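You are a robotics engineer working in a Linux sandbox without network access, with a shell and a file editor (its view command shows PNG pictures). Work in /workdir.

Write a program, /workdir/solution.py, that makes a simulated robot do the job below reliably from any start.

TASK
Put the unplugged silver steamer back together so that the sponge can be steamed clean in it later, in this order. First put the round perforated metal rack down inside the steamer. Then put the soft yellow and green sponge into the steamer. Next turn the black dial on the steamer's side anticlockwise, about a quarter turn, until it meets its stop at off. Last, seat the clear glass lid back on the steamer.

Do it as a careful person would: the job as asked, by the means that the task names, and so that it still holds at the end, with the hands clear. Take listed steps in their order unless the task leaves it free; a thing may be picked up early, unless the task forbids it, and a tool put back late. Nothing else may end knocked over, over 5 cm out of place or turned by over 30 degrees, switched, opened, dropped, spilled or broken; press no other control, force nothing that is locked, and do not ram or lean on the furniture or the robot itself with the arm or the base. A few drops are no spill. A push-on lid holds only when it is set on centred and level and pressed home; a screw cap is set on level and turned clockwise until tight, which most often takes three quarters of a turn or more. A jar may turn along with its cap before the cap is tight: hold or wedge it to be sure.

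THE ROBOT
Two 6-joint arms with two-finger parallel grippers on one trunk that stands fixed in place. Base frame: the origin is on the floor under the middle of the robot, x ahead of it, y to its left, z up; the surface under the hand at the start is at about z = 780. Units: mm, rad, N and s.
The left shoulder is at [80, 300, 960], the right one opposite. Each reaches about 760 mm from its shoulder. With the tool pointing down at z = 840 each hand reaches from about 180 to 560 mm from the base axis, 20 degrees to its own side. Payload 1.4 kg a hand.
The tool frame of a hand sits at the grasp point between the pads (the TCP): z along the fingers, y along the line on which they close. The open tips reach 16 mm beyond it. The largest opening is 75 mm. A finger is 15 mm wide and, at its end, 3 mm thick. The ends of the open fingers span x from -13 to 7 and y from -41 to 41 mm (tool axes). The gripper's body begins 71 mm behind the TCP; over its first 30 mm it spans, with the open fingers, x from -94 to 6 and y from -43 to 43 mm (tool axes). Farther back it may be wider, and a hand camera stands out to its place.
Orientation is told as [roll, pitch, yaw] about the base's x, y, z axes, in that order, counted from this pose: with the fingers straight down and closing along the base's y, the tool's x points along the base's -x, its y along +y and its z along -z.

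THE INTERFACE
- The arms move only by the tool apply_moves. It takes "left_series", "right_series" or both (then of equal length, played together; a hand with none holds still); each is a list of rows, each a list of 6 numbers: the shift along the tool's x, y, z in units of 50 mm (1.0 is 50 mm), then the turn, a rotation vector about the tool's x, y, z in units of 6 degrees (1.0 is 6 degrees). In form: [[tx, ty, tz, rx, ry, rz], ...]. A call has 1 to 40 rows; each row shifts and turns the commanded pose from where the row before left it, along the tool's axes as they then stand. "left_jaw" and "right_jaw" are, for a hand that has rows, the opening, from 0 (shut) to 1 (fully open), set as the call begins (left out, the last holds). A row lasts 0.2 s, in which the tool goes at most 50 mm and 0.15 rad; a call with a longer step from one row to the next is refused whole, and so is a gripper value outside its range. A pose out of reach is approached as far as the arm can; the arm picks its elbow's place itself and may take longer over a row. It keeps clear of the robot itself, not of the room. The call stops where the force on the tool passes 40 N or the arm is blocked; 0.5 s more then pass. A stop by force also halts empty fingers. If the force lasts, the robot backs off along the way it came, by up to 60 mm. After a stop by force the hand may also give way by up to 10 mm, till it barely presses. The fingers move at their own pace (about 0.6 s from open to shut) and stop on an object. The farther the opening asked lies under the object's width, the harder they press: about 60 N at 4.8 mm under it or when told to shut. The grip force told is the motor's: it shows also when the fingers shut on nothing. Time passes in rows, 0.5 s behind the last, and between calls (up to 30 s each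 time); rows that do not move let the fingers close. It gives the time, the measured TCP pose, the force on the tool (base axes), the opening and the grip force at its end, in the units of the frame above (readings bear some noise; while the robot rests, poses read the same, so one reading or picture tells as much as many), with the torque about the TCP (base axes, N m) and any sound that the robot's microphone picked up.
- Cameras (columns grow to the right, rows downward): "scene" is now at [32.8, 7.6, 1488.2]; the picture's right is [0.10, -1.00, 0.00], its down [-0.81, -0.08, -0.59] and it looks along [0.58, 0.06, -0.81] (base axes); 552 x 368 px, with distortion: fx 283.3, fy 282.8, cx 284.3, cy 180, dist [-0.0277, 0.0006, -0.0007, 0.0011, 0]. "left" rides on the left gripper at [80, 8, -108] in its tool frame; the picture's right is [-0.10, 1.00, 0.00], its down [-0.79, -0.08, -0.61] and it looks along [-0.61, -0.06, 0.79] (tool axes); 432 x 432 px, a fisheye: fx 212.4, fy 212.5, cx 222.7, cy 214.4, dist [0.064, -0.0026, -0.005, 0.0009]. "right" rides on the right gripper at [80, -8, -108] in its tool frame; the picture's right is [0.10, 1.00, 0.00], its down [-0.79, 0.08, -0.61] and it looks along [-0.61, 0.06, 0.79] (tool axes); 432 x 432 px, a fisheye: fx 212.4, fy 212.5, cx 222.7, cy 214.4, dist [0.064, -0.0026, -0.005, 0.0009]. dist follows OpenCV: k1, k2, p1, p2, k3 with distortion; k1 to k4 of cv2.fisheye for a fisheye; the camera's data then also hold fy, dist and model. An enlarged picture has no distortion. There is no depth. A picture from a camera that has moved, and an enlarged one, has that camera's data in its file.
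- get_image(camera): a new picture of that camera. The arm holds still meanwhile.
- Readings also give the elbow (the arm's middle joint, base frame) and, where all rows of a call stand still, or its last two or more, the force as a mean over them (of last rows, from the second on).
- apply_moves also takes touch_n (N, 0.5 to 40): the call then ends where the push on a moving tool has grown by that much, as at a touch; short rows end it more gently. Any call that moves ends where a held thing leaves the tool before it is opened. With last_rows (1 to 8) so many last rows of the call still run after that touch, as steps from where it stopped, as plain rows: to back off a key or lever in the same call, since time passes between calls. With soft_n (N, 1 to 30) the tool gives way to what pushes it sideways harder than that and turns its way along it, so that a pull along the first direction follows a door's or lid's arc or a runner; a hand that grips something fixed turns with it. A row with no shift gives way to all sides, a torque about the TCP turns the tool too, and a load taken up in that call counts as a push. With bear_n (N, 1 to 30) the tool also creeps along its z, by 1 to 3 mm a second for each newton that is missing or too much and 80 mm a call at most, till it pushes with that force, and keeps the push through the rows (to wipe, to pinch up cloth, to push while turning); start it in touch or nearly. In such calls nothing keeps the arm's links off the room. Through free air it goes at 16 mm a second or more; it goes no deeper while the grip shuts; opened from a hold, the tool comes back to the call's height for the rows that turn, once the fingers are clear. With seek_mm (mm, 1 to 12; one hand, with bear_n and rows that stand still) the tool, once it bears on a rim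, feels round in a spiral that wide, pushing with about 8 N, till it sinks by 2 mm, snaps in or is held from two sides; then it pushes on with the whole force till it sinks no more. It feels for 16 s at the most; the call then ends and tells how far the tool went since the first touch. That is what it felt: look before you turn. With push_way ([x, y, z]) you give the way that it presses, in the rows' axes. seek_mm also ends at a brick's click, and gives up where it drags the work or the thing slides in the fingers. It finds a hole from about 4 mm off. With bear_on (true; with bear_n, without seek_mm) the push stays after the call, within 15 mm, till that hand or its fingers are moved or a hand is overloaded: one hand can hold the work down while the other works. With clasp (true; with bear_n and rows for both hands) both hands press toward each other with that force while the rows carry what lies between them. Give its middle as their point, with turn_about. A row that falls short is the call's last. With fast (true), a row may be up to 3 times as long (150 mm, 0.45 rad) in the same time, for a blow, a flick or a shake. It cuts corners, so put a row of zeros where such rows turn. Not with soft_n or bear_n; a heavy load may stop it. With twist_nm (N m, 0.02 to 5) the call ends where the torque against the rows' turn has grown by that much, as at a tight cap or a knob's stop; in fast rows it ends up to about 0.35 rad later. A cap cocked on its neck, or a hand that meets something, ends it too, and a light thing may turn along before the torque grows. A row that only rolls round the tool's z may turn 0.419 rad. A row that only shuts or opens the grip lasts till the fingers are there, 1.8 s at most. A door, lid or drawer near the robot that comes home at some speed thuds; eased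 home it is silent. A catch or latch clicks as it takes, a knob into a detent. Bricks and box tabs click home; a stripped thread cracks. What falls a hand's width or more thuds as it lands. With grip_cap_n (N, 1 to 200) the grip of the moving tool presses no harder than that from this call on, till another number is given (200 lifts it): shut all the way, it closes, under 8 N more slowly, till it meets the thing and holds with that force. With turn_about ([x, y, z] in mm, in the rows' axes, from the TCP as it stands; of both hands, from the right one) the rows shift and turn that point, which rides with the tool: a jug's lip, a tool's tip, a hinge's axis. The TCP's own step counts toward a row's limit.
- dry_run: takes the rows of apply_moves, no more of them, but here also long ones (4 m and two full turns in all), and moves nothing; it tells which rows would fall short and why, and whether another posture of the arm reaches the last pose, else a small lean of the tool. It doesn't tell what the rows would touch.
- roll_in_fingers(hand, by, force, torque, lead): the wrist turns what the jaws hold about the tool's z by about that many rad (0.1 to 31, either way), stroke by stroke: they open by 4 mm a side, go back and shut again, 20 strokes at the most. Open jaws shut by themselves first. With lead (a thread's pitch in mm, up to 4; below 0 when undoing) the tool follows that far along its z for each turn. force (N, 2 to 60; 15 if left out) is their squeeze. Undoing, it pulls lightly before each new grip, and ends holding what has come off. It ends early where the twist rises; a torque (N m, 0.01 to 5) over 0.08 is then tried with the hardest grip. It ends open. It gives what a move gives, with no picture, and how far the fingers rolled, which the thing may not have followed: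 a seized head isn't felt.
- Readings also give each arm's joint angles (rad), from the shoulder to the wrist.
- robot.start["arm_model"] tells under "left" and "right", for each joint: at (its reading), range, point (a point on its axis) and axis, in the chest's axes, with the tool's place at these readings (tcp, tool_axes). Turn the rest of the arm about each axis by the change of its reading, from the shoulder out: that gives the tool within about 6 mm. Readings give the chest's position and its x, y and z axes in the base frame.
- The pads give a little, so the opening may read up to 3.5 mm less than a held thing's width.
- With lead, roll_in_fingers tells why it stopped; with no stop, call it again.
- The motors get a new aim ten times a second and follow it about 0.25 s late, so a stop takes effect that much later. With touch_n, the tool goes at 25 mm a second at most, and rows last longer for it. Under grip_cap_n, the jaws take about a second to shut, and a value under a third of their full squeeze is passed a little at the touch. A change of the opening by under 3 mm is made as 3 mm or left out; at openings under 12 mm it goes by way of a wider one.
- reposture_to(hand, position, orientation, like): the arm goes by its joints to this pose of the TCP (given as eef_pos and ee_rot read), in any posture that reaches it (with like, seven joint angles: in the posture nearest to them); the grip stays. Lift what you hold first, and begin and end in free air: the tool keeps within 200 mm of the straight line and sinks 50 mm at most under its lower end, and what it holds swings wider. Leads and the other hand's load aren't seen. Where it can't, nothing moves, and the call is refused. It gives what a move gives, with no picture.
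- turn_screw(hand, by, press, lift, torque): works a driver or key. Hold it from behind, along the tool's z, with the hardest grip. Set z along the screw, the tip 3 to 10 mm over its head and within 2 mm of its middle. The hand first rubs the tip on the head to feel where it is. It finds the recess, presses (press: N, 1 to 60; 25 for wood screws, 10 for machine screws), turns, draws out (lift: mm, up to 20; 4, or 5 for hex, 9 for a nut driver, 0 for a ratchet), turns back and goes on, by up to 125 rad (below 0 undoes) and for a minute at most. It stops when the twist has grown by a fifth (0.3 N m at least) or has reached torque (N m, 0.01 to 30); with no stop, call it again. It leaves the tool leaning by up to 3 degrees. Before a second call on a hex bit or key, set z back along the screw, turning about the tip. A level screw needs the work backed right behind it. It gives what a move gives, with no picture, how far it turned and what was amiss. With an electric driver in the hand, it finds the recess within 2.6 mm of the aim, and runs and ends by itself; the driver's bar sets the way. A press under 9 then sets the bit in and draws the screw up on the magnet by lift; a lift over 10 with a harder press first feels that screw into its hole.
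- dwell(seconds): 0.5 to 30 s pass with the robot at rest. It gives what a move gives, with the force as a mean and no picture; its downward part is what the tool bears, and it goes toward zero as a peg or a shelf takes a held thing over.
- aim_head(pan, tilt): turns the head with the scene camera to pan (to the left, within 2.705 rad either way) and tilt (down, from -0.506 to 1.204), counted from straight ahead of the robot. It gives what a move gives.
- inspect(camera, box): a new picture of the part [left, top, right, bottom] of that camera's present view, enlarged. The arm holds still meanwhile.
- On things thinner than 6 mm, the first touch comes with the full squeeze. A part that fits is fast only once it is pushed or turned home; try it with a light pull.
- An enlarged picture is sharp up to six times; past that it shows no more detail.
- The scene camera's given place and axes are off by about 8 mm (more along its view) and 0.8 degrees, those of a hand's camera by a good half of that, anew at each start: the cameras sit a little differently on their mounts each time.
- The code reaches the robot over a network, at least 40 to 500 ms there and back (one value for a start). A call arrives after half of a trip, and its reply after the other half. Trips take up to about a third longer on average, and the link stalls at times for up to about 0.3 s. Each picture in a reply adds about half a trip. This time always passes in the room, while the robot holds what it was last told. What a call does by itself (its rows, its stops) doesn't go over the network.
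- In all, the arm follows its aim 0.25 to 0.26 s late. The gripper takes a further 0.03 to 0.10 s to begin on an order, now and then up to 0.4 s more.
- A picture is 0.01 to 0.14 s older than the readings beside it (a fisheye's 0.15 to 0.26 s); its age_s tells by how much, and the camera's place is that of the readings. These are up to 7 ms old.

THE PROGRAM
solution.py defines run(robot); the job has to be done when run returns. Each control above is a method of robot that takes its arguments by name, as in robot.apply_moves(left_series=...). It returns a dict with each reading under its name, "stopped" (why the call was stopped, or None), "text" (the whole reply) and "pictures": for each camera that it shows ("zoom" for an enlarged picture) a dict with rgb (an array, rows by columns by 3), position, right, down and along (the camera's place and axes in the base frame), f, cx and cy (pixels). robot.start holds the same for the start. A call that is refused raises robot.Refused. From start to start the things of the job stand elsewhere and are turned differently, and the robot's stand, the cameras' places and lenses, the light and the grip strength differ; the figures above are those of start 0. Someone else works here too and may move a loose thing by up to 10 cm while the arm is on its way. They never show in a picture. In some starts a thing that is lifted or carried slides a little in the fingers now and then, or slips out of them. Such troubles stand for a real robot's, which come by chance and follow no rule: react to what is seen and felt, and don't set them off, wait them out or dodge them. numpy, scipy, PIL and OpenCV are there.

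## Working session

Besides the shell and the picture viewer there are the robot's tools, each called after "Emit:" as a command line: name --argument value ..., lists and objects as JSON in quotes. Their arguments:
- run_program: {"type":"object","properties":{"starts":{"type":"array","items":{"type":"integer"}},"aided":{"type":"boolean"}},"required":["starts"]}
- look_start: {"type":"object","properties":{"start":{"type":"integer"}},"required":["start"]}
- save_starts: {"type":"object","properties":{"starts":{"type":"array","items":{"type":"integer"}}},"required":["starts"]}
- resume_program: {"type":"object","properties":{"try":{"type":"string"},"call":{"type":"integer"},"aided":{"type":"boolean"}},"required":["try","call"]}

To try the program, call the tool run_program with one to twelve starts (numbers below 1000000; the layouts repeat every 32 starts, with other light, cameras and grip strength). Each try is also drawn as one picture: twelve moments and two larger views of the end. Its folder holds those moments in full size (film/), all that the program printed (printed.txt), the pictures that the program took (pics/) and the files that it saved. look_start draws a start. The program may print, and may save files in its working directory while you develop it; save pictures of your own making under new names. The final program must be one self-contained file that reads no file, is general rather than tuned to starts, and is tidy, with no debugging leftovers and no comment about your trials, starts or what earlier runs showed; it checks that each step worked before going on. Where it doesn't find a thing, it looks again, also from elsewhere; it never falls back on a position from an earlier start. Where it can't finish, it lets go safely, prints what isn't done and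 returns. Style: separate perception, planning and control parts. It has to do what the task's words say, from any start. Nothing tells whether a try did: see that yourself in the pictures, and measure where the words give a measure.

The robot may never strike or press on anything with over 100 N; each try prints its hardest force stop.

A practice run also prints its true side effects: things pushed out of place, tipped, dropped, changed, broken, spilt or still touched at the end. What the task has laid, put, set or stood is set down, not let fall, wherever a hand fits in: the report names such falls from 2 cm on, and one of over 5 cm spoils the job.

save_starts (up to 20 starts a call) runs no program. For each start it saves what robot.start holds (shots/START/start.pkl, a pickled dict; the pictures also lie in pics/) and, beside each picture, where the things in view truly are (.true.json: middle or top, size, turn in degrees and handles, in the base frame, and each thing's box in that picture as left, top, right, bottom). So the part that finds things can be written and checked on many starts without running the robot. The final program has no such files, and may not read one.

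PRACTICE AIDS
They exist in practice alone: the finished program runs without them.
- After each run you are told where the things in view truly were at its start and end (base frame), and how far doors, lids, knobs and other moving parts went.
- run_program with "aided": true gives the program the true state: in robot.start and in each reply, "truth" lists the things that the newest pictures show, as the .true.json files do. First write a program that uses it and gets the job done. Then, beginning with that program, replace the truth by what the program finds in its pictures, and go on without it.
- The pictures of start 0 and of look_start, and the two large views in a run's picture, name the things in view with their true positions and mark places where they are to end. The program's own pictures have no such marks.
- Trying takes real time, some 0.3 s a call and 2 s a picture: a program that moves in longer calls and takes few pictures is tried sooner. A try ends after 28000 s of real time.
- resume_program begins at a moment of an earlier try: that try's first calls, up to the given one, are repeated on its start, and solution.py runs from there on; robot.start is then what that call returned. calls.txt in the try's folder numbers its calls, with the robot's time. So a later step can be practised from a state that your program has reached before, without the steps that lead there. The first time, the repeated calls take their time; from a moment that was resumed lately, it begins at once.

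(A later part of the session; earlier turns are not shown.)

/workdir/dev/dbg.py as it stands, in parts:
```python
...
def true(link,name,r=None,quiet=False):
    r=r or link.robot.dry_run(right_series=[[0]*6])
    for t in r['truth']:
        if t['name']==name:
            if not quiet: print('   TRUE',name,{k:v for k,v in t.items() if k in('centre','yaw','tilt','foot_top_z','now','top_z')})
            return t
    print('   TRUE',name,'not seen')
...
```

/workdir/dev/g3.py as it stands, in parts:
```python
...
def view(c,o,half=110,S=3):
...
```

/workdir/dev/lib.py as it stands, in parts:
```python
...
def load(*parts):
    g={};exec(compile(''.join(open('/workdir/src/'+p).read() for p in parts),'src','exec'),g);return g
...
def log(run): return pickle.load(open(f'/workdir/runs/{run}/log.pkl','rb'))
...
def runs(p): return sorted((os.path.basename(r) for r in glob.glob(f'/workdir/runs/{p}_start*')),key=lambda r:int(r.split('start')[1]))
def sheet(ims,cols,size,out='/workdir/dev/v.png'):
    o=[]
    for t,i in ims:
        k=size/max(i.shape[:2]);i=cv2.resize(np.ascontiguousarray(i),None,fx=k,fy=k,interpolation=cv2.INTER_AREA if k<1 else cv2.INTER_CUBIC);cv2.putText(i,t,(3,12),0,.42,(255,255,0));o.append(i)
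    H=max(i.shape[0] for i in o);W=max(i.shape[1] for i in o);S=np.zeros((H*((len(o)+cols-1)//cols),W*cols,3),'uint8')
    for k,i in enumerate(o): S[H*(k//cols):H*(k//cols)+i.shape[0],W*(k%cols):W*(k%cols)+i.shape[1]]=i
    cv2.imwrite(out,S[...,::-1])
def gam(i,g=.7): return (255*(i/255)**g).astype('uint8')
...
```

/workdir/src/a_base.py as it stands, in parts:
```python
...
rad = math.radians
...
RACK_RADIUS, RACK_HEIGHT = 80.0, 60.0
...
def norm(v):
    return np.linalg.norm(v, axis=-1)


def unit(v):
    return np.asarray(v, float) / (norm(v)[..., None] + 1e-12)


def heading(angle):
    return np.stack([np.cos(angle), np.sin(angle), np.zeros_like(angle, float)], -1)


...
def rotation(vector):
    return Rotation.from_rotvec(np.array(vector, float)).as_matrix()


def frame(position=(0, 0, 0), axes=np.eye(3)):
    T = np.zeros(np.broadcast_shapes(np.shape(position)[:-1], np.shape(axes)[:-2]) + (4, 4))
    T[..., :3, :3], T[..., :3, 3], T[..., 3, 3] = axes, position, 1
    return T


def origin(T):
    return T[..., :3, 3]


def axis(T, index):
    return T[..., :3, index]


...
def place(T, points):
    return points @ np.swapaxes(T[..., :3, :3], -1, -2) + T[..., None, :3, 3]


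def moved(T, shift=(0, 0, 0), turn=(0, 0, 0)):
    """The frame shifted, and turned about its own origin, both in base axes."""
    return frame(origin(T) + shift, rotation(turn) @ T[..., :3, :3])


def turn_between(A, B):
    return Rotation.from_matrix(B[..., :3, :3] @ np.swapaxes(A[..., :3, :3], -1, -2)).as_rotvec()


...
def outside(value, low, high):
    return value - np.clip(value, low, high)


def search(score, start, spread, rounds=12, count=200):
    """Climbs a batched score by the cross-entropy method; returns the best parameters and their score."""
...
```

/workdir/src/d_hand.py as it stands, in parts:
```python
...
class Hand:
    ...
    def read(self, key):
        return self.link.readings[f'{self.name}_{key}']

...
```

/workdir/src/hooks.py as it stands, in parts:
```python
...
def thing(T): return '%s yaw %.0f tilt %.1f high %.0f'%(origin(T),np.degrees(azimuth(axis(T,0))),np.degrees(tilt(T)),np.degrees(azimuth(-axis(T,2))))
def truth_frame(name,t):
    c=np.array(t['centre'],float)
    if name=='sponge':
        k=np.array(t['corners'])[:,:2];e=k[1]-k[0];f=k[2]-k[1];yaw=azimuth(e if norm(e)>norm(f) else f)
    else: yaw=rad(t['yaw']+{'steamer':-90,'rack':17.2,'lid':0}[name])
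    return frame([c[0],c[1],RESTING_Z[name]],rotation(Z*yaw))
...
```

```bash
cd /workdir/dev; cat >> lib.py <<'E'
def pics(run,*tags):
    fs=[f for f in sorted(glob.glob(f'/workdir/runs/{run}/pics/*.png')) if not os.path.basename(f).startswith('000_')]
    out=[]
    for e,f in zip(log(run),fs):
        if tags and e['tag'] not in tags: continue
        c=json.load(open(f[:-4]+'.json'));c['rgb']=cv2.imread(f)[...,::-1].copy();out.append((e,c))
    return out
E
python3 - <<'E'
from lib import *
ims=[]
for r in ['011_start0','011_start2','011_start7','011_start13']:
    ims+=[(r[4:]+e['tag'],c['rgb']) for e,c in pics(r,'all','steamer','rack','lid')]
sheet(ims,4,460)
ims=[]
for r in ['011_start0','011_start2','011_start13']:
    ims+=[(r[4:]+e['tag'],c['rgb']) for e,c in pics(r,'hsponge','hrack','hpot','hdialz','hlid')][:5]
sheet(ims,5,370,'v2.png')
E
```

```text
(no output)
```

View /workdir/dev/v.png

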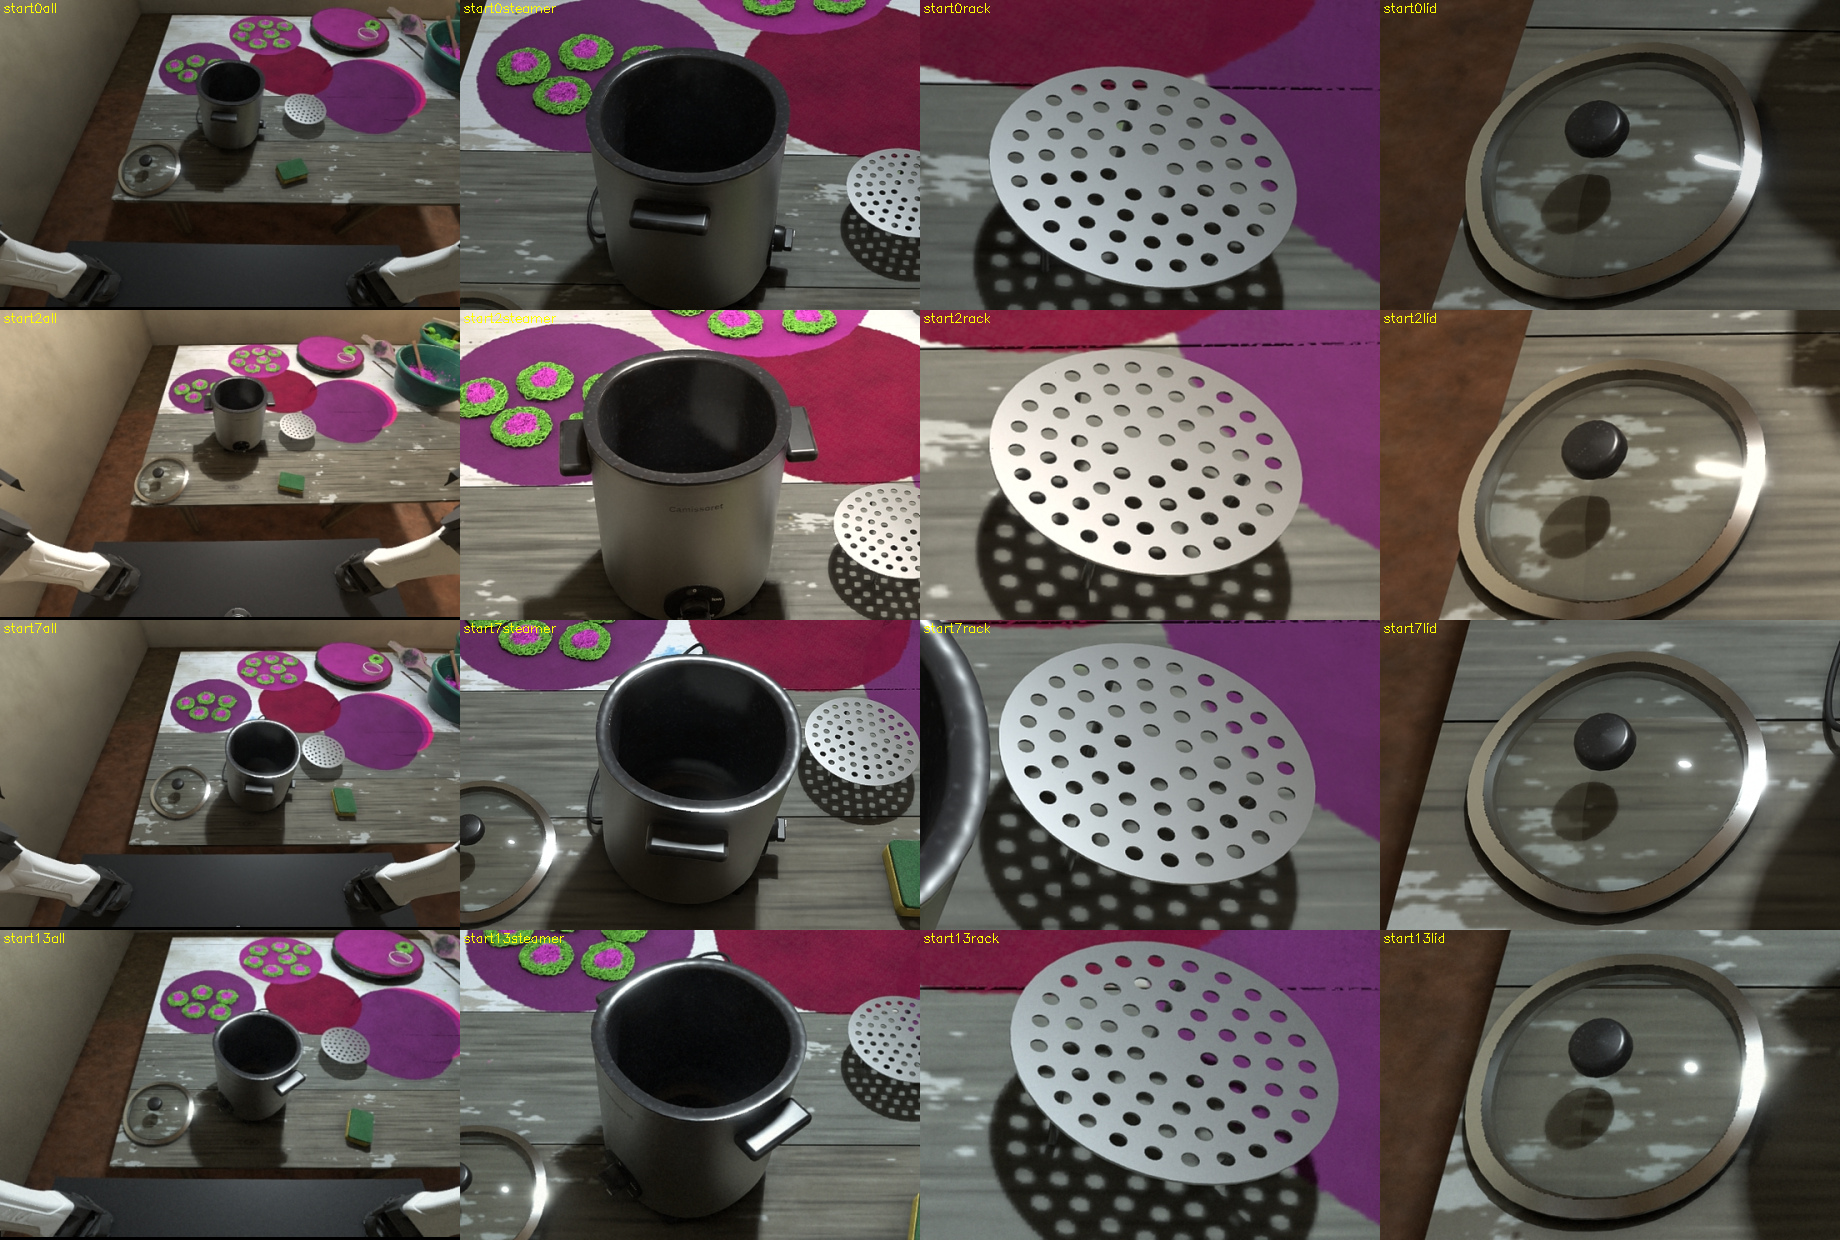

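View /workdir/dev/v2.png

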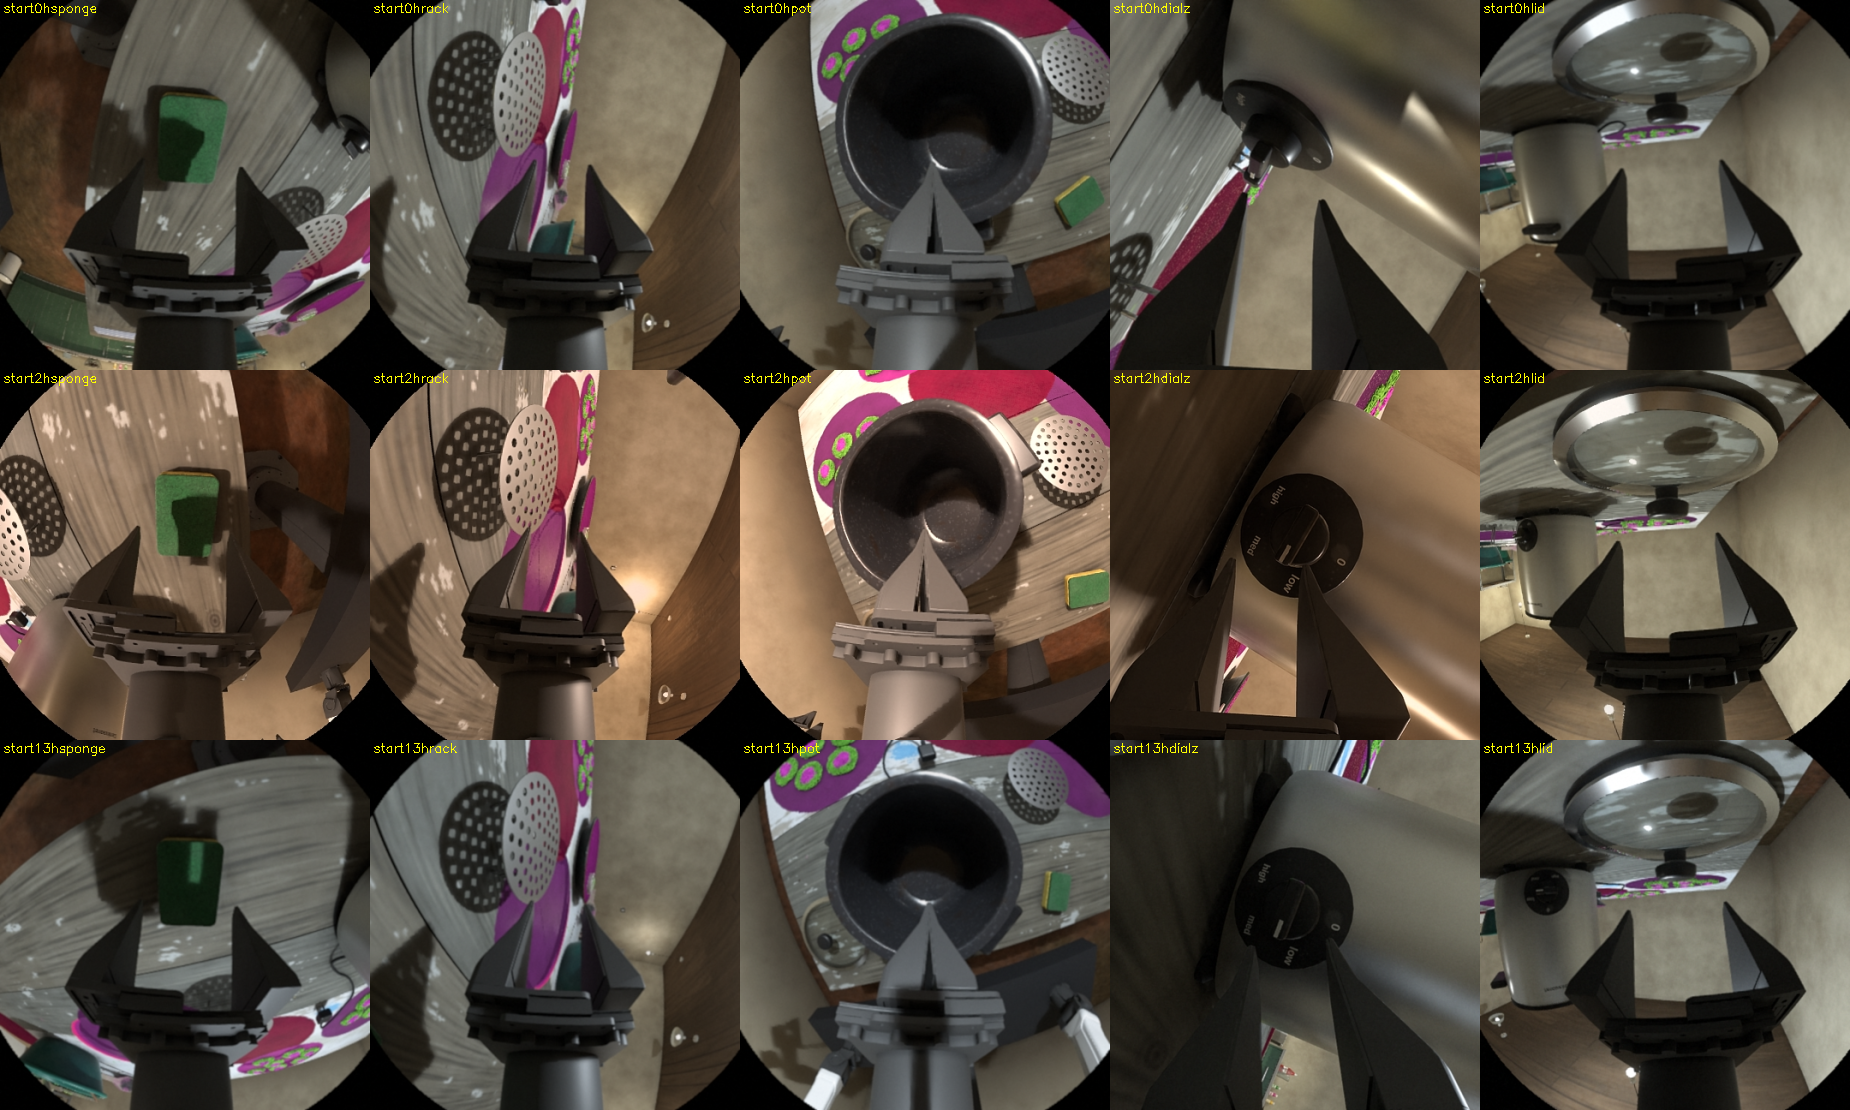

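```bash
cd /workdir/src; cat > b_see.py <<'E'

# ---------------------------------------------------------------- perception

class View:
    """A picture with its camera, and maps of its edges."""

    def __init__(self, picture, correction=np.eye(4)):
        self.data = picture
        self.camera = correction @ frame(picture['position'], np.c_[picture['right'], picture['down'], picture['along']])
        self.colour = np.asarray(picture['rgb'], np.float32) / 255
        self.brightness = self.colour.mean(2)
        self.edges, self.fields = self.find_edges(), {}

    def project(self, points):
        x, y, z = np.moveaxis((points - origin(self.camera)) @ self.camera[:3, :3], -1, 0)
        lens, k = self.data.get('model'), self.data.get('dist')
        if lens == 'fisheye':
            r = np.hypot(x, y) + 1e-9
            angle = np.minimum(np.arctan2(r, z), 1.6)
            scale = angle * np.polyval([*k[::-1], 1], angle ** 2) / r
            x, y = x * scale, y * scale
        else:
            x, y = x / np.maximum(z, 1), y / np.maximum(z, 1)
            if k is not None:
                r2 = np.minimum(x * x + y * y, 4)
                scale = np.polyval([k[4], k[1], k[0], 1], r2) + 2 * (k[2] * y + k[3] * x)
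                x, y = x * scale + k[3] * r2, y * scale + k[2] * r2
        f = self.data['f']
        return np.stack([self.data['cx'] + f * x, self.data['cy'] + self.data.get('fy', f) * y], -1).astype(np.float32)

    def sample(self, image, points):
        pixels = self.project(points)
        return cv2.remap(image, pixels[..., 0], pixels[..., 1], cv2.INTER_LINEAR)

    def pixels_per_mm(self, point):
        return self.data['f'] / norm(point - origin(self.camera))

    def find_edges(self):
        """Thin edges, each as the doubled angle of its normal, weighted by how far it stands out of the grain."""
        image = cv2.GaussianBlur(np.sqrt(self.colour + 0.01), (0, 0), 0.9)
        gx, gy = cv2.Sobel(image, -1, 1, 0) / 8, cv2.Sobel(image, -1, 0, 1) / 8
        doubled = ((gx + 1j * gy) ** 2).mean(2)
        strength = np.sqrt(np.abs(doubled))
        gradient = np.sqrt(doubled) * 3e4
        thin = cv2.Canny(gradient.real.astype(np.int16), gradient.imag.astype(np.int16), 1, 1, L2gradient=True) > 0
        grain = 3 * np.median(strength[self.brightness > 0.02]) + 0.002
        doubled *= thin / (strength ** 2 + grain ** 2)
        return np.dstack([doubled.real, doubled.imag]).astype(np.float32)

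    def along_edges(self, frames, outline, blur):
        """For each frame and each stroke of an outline: 1 where the picture has an edge that runs along it."""
        if blur not in self.fields:
            self.fields[blur] = cv2.GaussianBlur(self.edges, (0, 0), blur) * (2.5 * blur)
        start, end = (self.project(place(frames, outline[:, i])) for i in (0, 1))
        field = cv2.remap(self.fields[blur], start[..., 0], start[..., 1], cv2.INTER_LINEAR)
        dx, dy = np.moveaxis(end - start, -1, 0)
        match = (field[..., 0] * (dy * dy - dx * dx) - field[..., 1] * 2 * dx * dy) / (dx * dx + dy * dy + 1e-9)
        return np.clip(match, -0.3, 1)

    def support(self, frames, outline, blur):
        return self.along_edges(frames, outline, blur).mean(-1)


def strokes(points, directions):
    """An outline: pairs of points, each a short stroke along an edge of a thing."""
    return np.stack([points, points + 0.5 * unit(directions)], 1)


def ring(radius, height=0.0, count=72, centre=(0, 0, 0), phase=0.0):
    angles = np.arange(count) * 2 * math.pi / count + phase
    return strokes(heading(angles) * radius + Z * height + centre, heading(angles + math.pi / 2))


def segment(a, b, count=8):
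    return strokes(np.linspace(a, b, count), np.subtract(b, a))


def fit(view, outline, guess, shift, turn, blurs=(6, 3, 1.5), pivot=(0, 0, 0)):
    """Moves a frame, by about the given shift and turn on each of its axes, till its outline lies on the edges."""
    spread = np.r_[np.broadcast_to(shift, 3), np.broadcast_to(turn, 3)]
    about, back = guess @ frame(pivot), frame(np.negative(pivot))

    def frames(x):
        return about @ frame(x[..., :3] * spread[:3], rotation(x[..., 3:] * spread[3:])) @ back

    x, reach = np.zeros(6), 1.0
    for blur in blurs:
        x, _ = search(lambda x: view.support(frames(x), outline, blur) - 0.002 * norm(x) ** 2, x, [reach] * 6)
        reach *= 0.45
    return frames(x), float(view.support(frames(x)[None], outline, blurs[-1])[0])


def rack_holes():
    rings = ((6, 18), (12, 34), (18, 50), (24, 66))
    return np.vstack([heading(np.arange(count) * 2 * math.pi / count - rad(17.2)) * radius for count, radius in rings])


RACK_EDGE = ring(RACK_RADIUS, count=90)
RACK_HOLES = np.vstack([ring(4, count=4, centre=hole, phase=i) for i, hole in enumerate(rack_holes())])
RACK_OUTLINE = np.vstack([RACK_EDGE, RACK_HOLES])

E
cd ../dev; cat >> lib.py <<'E'
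def draw(view,T,outline,col=(255,255,0),im=None,k=2):
    if im is None: im=cv2.resize(gam(np.array(view.data['rgb'])),None,fx=k,fy=k,interpolation=cv2.INTER_CUBIC)
    P=outline[:,0]@T[:3,:3].T+T[:3,3]
    for u,v in view.project(P):
        if abs(u)<3000 and abs(v)<3000: cv2.circle(im,(int((u+.5)*k-.5),int((v+.5)*k-.5)),1,col,-1)
    return im
def truth(s,name):
    t={}
    for c in('left','right','scene'):
        for x in json.load(open(f'/workdir/shots/{s%32}/pics/000_{c}.true.json'))['things']: t[x['name']]=x
    return t[{'rack':'steaming rack','steamer':'food steamer','sponge':'sponge','dial':'food steamer heat dial','lid':'food steamer lid'}[name]]
E
python3 - <<'E'
from lib import *
import time
globals().update(load('a_base.py','b_see.py','c_plan.py','d_hand.py','hooks.py'))
ims=[]
for r in runs('011'):
    s=int(r.split('start')[1]);T0=truth_frame('rack',truth(s,'rack'))
    for e,c in pics(r,'rack','hrack'):
        t=time.time();v=View(c)
        T,s1=fit(v,RACK_EDGE,T0,12,[.03,.03,0],(12,6,3))
        ys=T@frame(axes=rotation(Z*np.radians(np.arange(-30,30,.7))[:,None]));T=ys[np.argmax(v.support(ys,RACK_HOLES,1.5))]
        T,s2=fit(v,RACK_OUTLINE,T,[1,1,4],[.02,.02,.02],(2,1))
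        print(s,e['tag'],'%.2f %.2f'%(s1,s2),origin(T)-origin(T0),np.degrees(turn_between(T0,T)),'%.1fs'%(time.time()-t))
        legs=np.vstack([segment(heading(a)*57.5-Z*3,heading(a)*46-Z*58,4) for a in np.arange(3)*2*np.pi/3])
        if s in(0,2,13):
            im=draw(v,T,RACK_EDGE,k=3);draw(v,T,legs,(255,0,0),im,3)
            ims.append((r,im if e['tag']=='rack' else im[:700,150:850]))
sheet(ims[::2]+ims[1::2],3,620)
E
```

```text
0 rack 0.96 0.88 [  0.    3.2 -19.1] [ 0.4  0.4 -0.4] 0.3s
0 hrack 0.81 0.49 [-1.   0.1 30.1] [ 3.8 12.9 18.9] 0.5s
1 rack 0.94 0.86 [ -9.2 -14.3  -1.4] [-1.   0.6  0.1] 0.4s
1 hrack 0.85 0.54 [-8.1  8.4 -5.1] [0.8 1.3 0.7] 0.4s
2 rack 0.96 0.86 [ 1.4  7.1 -0.4] [-0.2 -0.2  0.7] 0.3s
2 hrack 0.99 0.61 [ 8.5 -8.  55. ] [ 0.3  9.  24.5] 0.5s
3 rack 0.97 0.87 [-7.  -0.2  4.3] [-0.3  0.1  0.3] 0.3s
3 hrack 0.87 0.55 [10.6  0.5 49.3] [3.2 8.5 1. ] 0.5s
5 rack 0.95 0.89 [ -1.4  -5.6 -12.2] [-0.1  0.2  0.1] 0.3s
5 hrack 0.98 0.51 [ 5.7  3.2 60.4] [ 0.7  7.4 30.1] 0.4s
7 rack 0.96 0.86 [ 8.8 -0.5 -1.6] [-0.1  0.1  0.4] 0.3s
7 hrack 0.90 0.57 [-0.5  5.1 -5.8] [-3.9  0.4  1.3] 0.5s
8 rack 0.97 0.86 [ 3.5  1.8 -1.7] [ 0.7 -0.3  0.4] 0.4s
8 hrack 0.80 0.52 [ 1.5  2.2 34.9] [ 3.4 12.4  1.9] 0.5s
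13 rack 0.96 0.86 [ 0.7 -3.4 13.6] [-0.  -0.6 -0. ] 0.4s
13 hrack 0.90 0.53 [-2.5 -5.3 45.1] [6.  7.8 8.1] 0.4s
17 rack 0.97 0.87 [ 1.  -0.1 -5.1] [ 0.3 -0.2 -0.1] 0.4s
17 hrack 0.95 0.50 [  1.9 -14.   56.2] [ 2.6  7.6 21.2] 0.5s
25 rack 0.97 0.86 [-8.7 -6.3 26.5] [-0.4 -0.1  0.2] 0.4s
25 hrack 0.96 0.50 [13.8  9.1 32.6] [ -1.6  13.1 -14.9] 0.5s
28 rack 0.97 0.86 [-14.3   6.4   5.7] [0.1 0.4 0.7] 0.4s
28 hrack 0.91 0.61 [  3.6 -14.3  61.4] [ 2.7  5.6 14.5] 0.5s
29 rack 0.93 0.88 [-4.4 11.3 -2.4] [ 0.  -0.4  0.7] 0.3s
29 hrack 0.87 0.58 [ -1.2 -13.6  58.8] [ -1.    6.9 -16.8] 0.5s
```

View /workdir/dev/v.png

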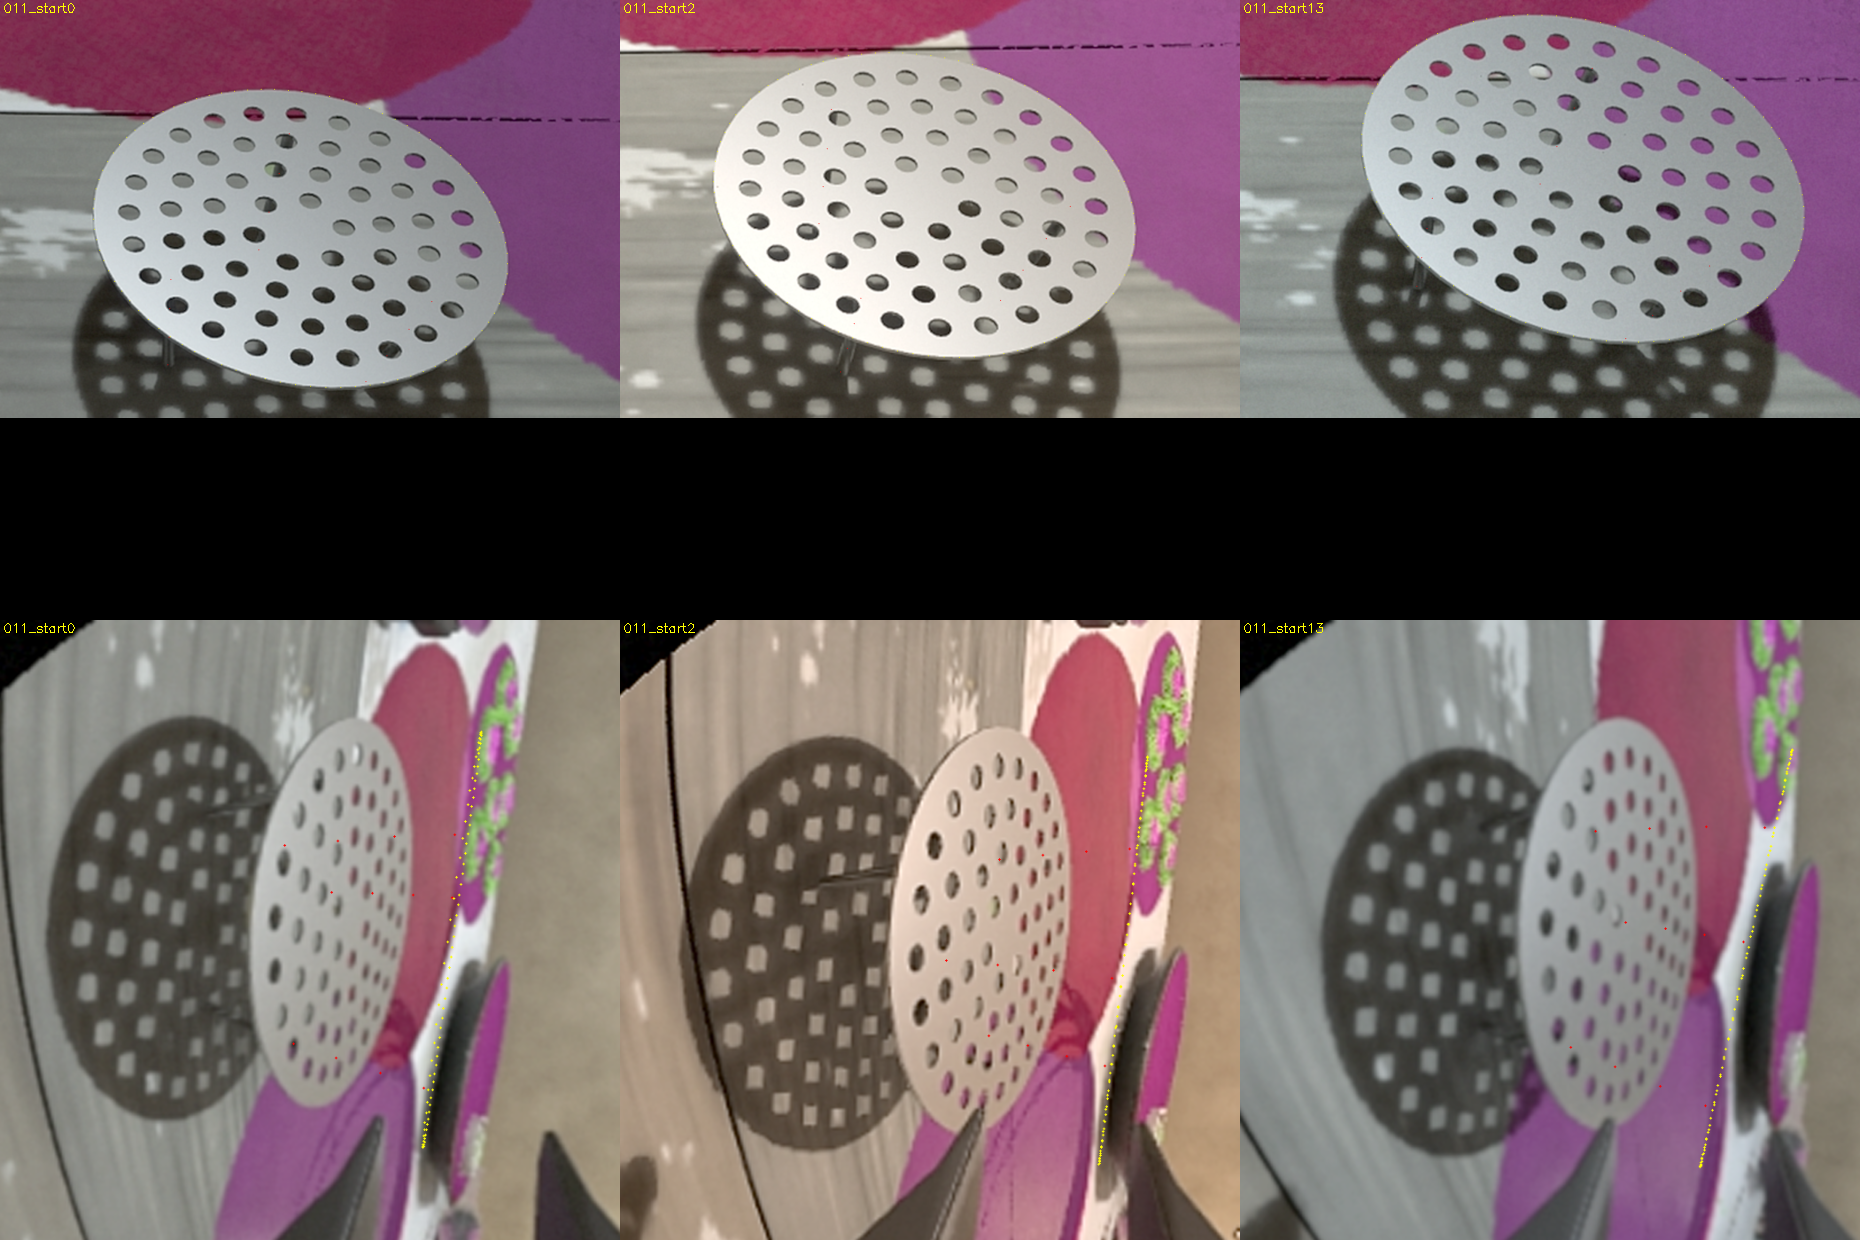

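```bash
cd /workdir/src; python3 - <<'E'
s=open('b_see.py').read()
s=s.replace("""            self.fields[blur] = cv2.GaussianBlur(self.edges, (0, 0), blur) * (2.5 * blur)
""","""            near, around = (cv2.GaussianBlur(self.edges, (0, 0), width) for width in (blur, 3 * blur + 3))
            self.fields[blur] = (near - around) * (3.4 * blur)
""")
a=s.index('def fit(');b=s.index('def rack_holes')
s=s[:a]+'''def fit(view, outline, guess, shift, turn, blurs=(5, 2.5, 1.3), pivot=(0, 0, 0), starts=4):
    """Moves a frame, by about the given shift and turn on each of its axes, till its outline lies on the edges.

    Returns the frame and the share of the outline that the picture supports.
    """
    spread = np.r_[np.broadcast_to(shift, 3), np.broadcast_to(turn, 3)]
    about, back = guess @ frame(pivot), frame(np.negative(pivot))

    def frames(x):
        return about @ frame(x[..., :3] * spread[:3], rotation(x[..., 3:] * spread[3:])) @ back

    def score(x, blur):
        return view.support(frames(x), outline, blur) - 0.003 * norm(x) ** 2 - norm(outside(x, -3, 3))

    trials = np.random.default_rng(0).standard_normal((500 * starts, 6)) * 1.2
    results = []
    for x in trials[np.argsort(-score(trials, blurs[0]))[:starts]]:
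        for level, blur in enumerate(blurs):
            x, value = search(lambda x: score(x, blur), x, [0.5 ** (level + 1)] * 6, rounds=10, count=120)
        results.append((value, x))
    best = frames(max(results, key=lambda result: result[0])[1])
    return best, float(view.support(best[None], outline, blurs[-1])[0])


'''+s[b:]
open('b_see.py','w').write(s)
E
cd ../dev; cat > t1.py <<'E'
from lib import *
import time
globals().update(load('a_base.py','b_see.py','c_plan.py','d_hand.py','hooks.py'))
CORR={}
for r in runs('011'):
    s=int(r.split('start')[1]);T0=truth_frame('rack',truth(s,'rack'))
    for e,c in pics(r,'rack','hrack'):
        t=time.time();v=View(c)
        T,s1=fit(v,RACK_EDGE,T0,12,[.04,.04,0],(8,4,2))
        ys=T@frame(axes=rotation(Z*np.radians(np.arange(-30,30,.7))[:,None]));T=ys[np.argmax(v.support(ys,RACK_HOLES,1.5))]
        T,s2=fit(v,RACK_OUTLINE,T,[2,2,4],[.02,.02,.02],(2,1),starts=1)
        print(s,e['tag'],'%.2f %.2f'%(s1,s2),origin(T)-origin(T0),np.degrees(turn_between(T0,T)),'%.1fs'%(time.time()-t),end=' | ' if e['tag']=='rack' else '\n')
        if e['tag']=='rack': CORR[s]=T0@np.linalg.inv(T)
pickle.dump(CORR,open('corr.pkl','wb'))
E
python3 t1.py
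```

```text
0 rack 0.96 0.96 [ -0.3   3.2 -18.8] [ 0.5  0.4 -0.4] 0.6s | 0 hrack 0.83 0.55 [  4.6   4.8 -14.2] [1.  2.1 0.4] 0.6s
1 rack 0.94 0.93 [ -9.3 -14.3  -1.3] [-1.   0.6  0.1] 0.5s | 1 hrack 0.80 0.60 [-8.8  8.4 -4.8] [0.9 1.4 0.7] 0.6s
2 rack 0.92 0.93 [ 1.4  7.1 -0.5] [-0.2 -0.2  0.7] 0.5s | 2 hrack 0.77 0.61 [-0.7 -2.2  8.5] [-2.4 -3.1  1.1] 0.6s
3 rack 0.94 0.95 [-7.2 -0.   4.6] [-0.3  0.2  0.3] 0.5s | 3 hrack 0.82 0.56 [ 6.4 -2.1 -5.1] [2.3 0.7 0.1] 0.6s
5 rack 0.96 0.96 [ -1.6  -5.5 -12. ] [-0.1  0.3  0.1] 0.5s | 5 hrack 0.73 0.56 [-4.7 -1.5 23.6] [-1.3 -4.2  0.2] 0.6s
7 rack 0.96 0.94 [ 8.5 -0.3 -1.2] [-0.   0.1  0.5] 0.5s | 7 hrack 0.85 0.60 [-1.4  5.4 -5.4] [-4.   0.5  1.2] 0.6s
8 rack 0.97 0.94 [ 3.2  2.  -1.3] [ 0.8 -0.3  0.4] 0.5s | 8 hrack 0.32 0.11 [-24.4   8.2  14.6] [-0.2 -7.8 -1.2] 0.5s
13 rack 0.97 0.93 [ 0.5 -3.3 13.8] [ 0.  -0.6  0. ] 0.5s | 13 hrack 0.80 0.58 [-3.3  1.6  0. ] [-4.5 -0.9  2.3] 0.5s
17 rack 0.94 0.94 [ 0.5  0.1 -4.5] [ 0.3 -0.1 -0.1] 0.5s | 17 hrack 0.78 0.60 [-8.4 -2.7 20. ] [-4.2 -3.8 -0.6] 0.6s
25 rack 0.97 0.94 [-9.  -6.1 26.9] [-0.4 -0.1  0.2] 0.5s | 25 hrack 0.85 0.59 [  7.   -9.2 -13.4] [-0.6  0.6 -1.9] 0.6s
28 rack 0.97 0.94 [-14.5   6.5   6. ] [0.1 0.4 0.7] 0.5s | 28 hrack 0.74 0.56 [-2.3 -1.7  9.3] [ 0.8 -2.1 -1.1] 0.6s
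29 rack 0.93 0.96 [-4.7 11.3 -2.1] [ 0.1 -0.3  0.7] 0.5s | 29 hrack 0.82 0.56 [ 9.4 -4.5  0.2] [-0.1 -1.5 -0.6] 0.6s
```

```bash
cd /workdir/src; python3 - <<'E'
s=open('b_see.py').read()
a=s.index('def fit(');b=s.index('def rack_holes')
s=s[:a]+'''def refine(view, outline, guess, shift, turn, blurs, cue=None):
    """Moves a frame, by about the given shift and turn on each of its axes, till its outline lies on the edges.

    Returns the frame and the share of the outline that the picture supports.
    """
    spread = np.r_[np.broadcast_to(shift, 3), np.broadcast_to(turn, 3)]

    def frames(x):
        return guess @ frame(x[..., :3] * spread[:3], rotation(x[..., 3:] * spread[3:]))

    def score(x, blur):
        value = view.support(frames(x), outline, blur) - 0.003 * norm(x) ** 2 - norm(outside(x, -3, 3))
        return value if cue is None else value + cue(view, frames(x))

    x = np.zeros(6)
    for level, blur in enumerate(blurs):
        x = search(lambda x: score(x, blur), x, [0.5 ** level] * 6, rounds=10, count=120)[0]
    return frames(x), float(view.support(frames(x)[None], outline, blurs[-1])[0])


def peaks(view, frames, scores, apart, count):
    """The best frames that lie at least so many pixels from each other."""
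    pixels, scores, best = view.project(origin(frames)), scores.copy(), []
    for _ in range(count):
        index = np.argmax(scores)
        best.append(frames[index])
        scores[norm(pixels - pixels[index]) < apart] = -np.inf
    return best


def locate(view, outline, guess, reach, turn, cue=None, depth=8.0, blur=4.0):
    """Scans across the line of sight around a guess and refines the best matches."""
    sight = unit(origin(guess) - origin(view.camera))
    across = unit(np.cross(sight, axis(view.camera, 1)))
    step = max(blur / view.pixels_per_mm(origin(guess)), reach / 20)
    span = np.arange(-int(reach / step), int(reach / step) + 1) * step
    grid = np.stack(np.meshgrid(span, span, [-depth, 0, depth]), -1).reshape(-1, 3)
    frames = moved(guess, grid @ [across, np.cross(sight, across), sight])
    scores = view.support(frames, outline, blur) + (0 if cue is None else cue(view, frames))
    fits = [refine(view, outline, start, depth, turn, (blur, blur / 2, 1.3), cue)
            for start in peaks(view, frames, scores, 3 * blur, 4)]
    return max(fits, key=lambda fit: fit[1] + (0 if cue is None else cue(view, fit[0][None])[0]))


'''+s[b:]
open('b_see.py','w').write(s)
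E
cd ../dev; cat > t2.py <<'E'
from lib import *
globals().update(load('a_base.py','b_see.py','c_plan.py','d_hand.py','hooks.py'))
CORR=pickle.load(open('corr.pkl','rb'))
ims=[];ims2=[]
A,Rr=np.meshgrid(np.radians(np.arange(-180,180,.4)),np.arange(120,75,-.33))
for r in runs('011'):
    s=int(r.split('start')[1])
    e,c=pics(r,'steamer')[0];v=View(c,CORR[s]);T0=truth_frame('steamer',truth(s,'steamer'))
    T,q=refine(v,np.vstack([ring(89.5),ring(103,-3)]),T0,[3,3,0],0,(4,2));print(s,'pot',origin(T)-origin(T0),'%.2f'%q,end=' ')
    P=place(T,(heading(A)*Rr[...,None]));ims.append((r[4:],gam(255*v.sample(v.colour,P),.5)))
    e,c=pics(r,'lid')[0];v=View(c,CORR[s]);T0=truth_frame('lid',truth(s,'lid'))
    T,q=refine(v,np.vstack([ring(104,14),ring(21,60,30)]),T0,[3,3,0],0,(4,2));print('lid',origin(T)-origin(T0),'%.2f'%q)
    P=place(T0,(heading(A)*Rr[...,None])+Z*14);ims2.append((r[4:],gam(255*v.sample(v.colour,P),.6)))
o=[]
for a,b in zip(ims[:9],ims2): o+=[a,b]
sheet(o,2,900)
E
python3 t2.py
```

```text
0 pot [-2.9 -2.2  0. ] 0.35 lid [-6.7 -3.4  0. ] 0.35
1 pot [ 0.6 -2.5  0. ] 0.32 lid [-8.9 -3.3  0. ] 0.25
2 pot [-3.2  2.5  0. ] 0.34 lid [-6.3 -4.2  0. ] 0.28
3 pot [-2.1 -3.2  0. ] 0.31 lid [-5.3 -3.8  0. ] 0.25
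5 pot [-4.   2.9  0. ] 0.27 lid [-7.8 -4.6  0. ] 0.28
7 pot [-1.2 -2.1  0. ] 0.34 lid [-2.8 -2.4  0. ] 0.30
8 pot [-0.7  3.6  0. ] 0.30 lid [-5.5  0.5  0. ] 0.30
13 pot [-1.5 -0.   0. ] 0.36 lid [-8.4  1.   0. ] 0.28
17 pot [-3.6 -3.2  0. ] 0.32 lid [-9.3 -5.2  0. ] 0.26
25 pot [-3.7  3.4  0. ] 0.28 lid [ 1.9 -1.4  0. ] 0.20
28 pot [-1.8  2.9  0. ] 0.31 lid [-6.2 -2.2  0. ] 0.34
29 pot [-0.6 -2.4  0. ] 0.37 lid [-6.  -4.1  0. ] 0.35
```

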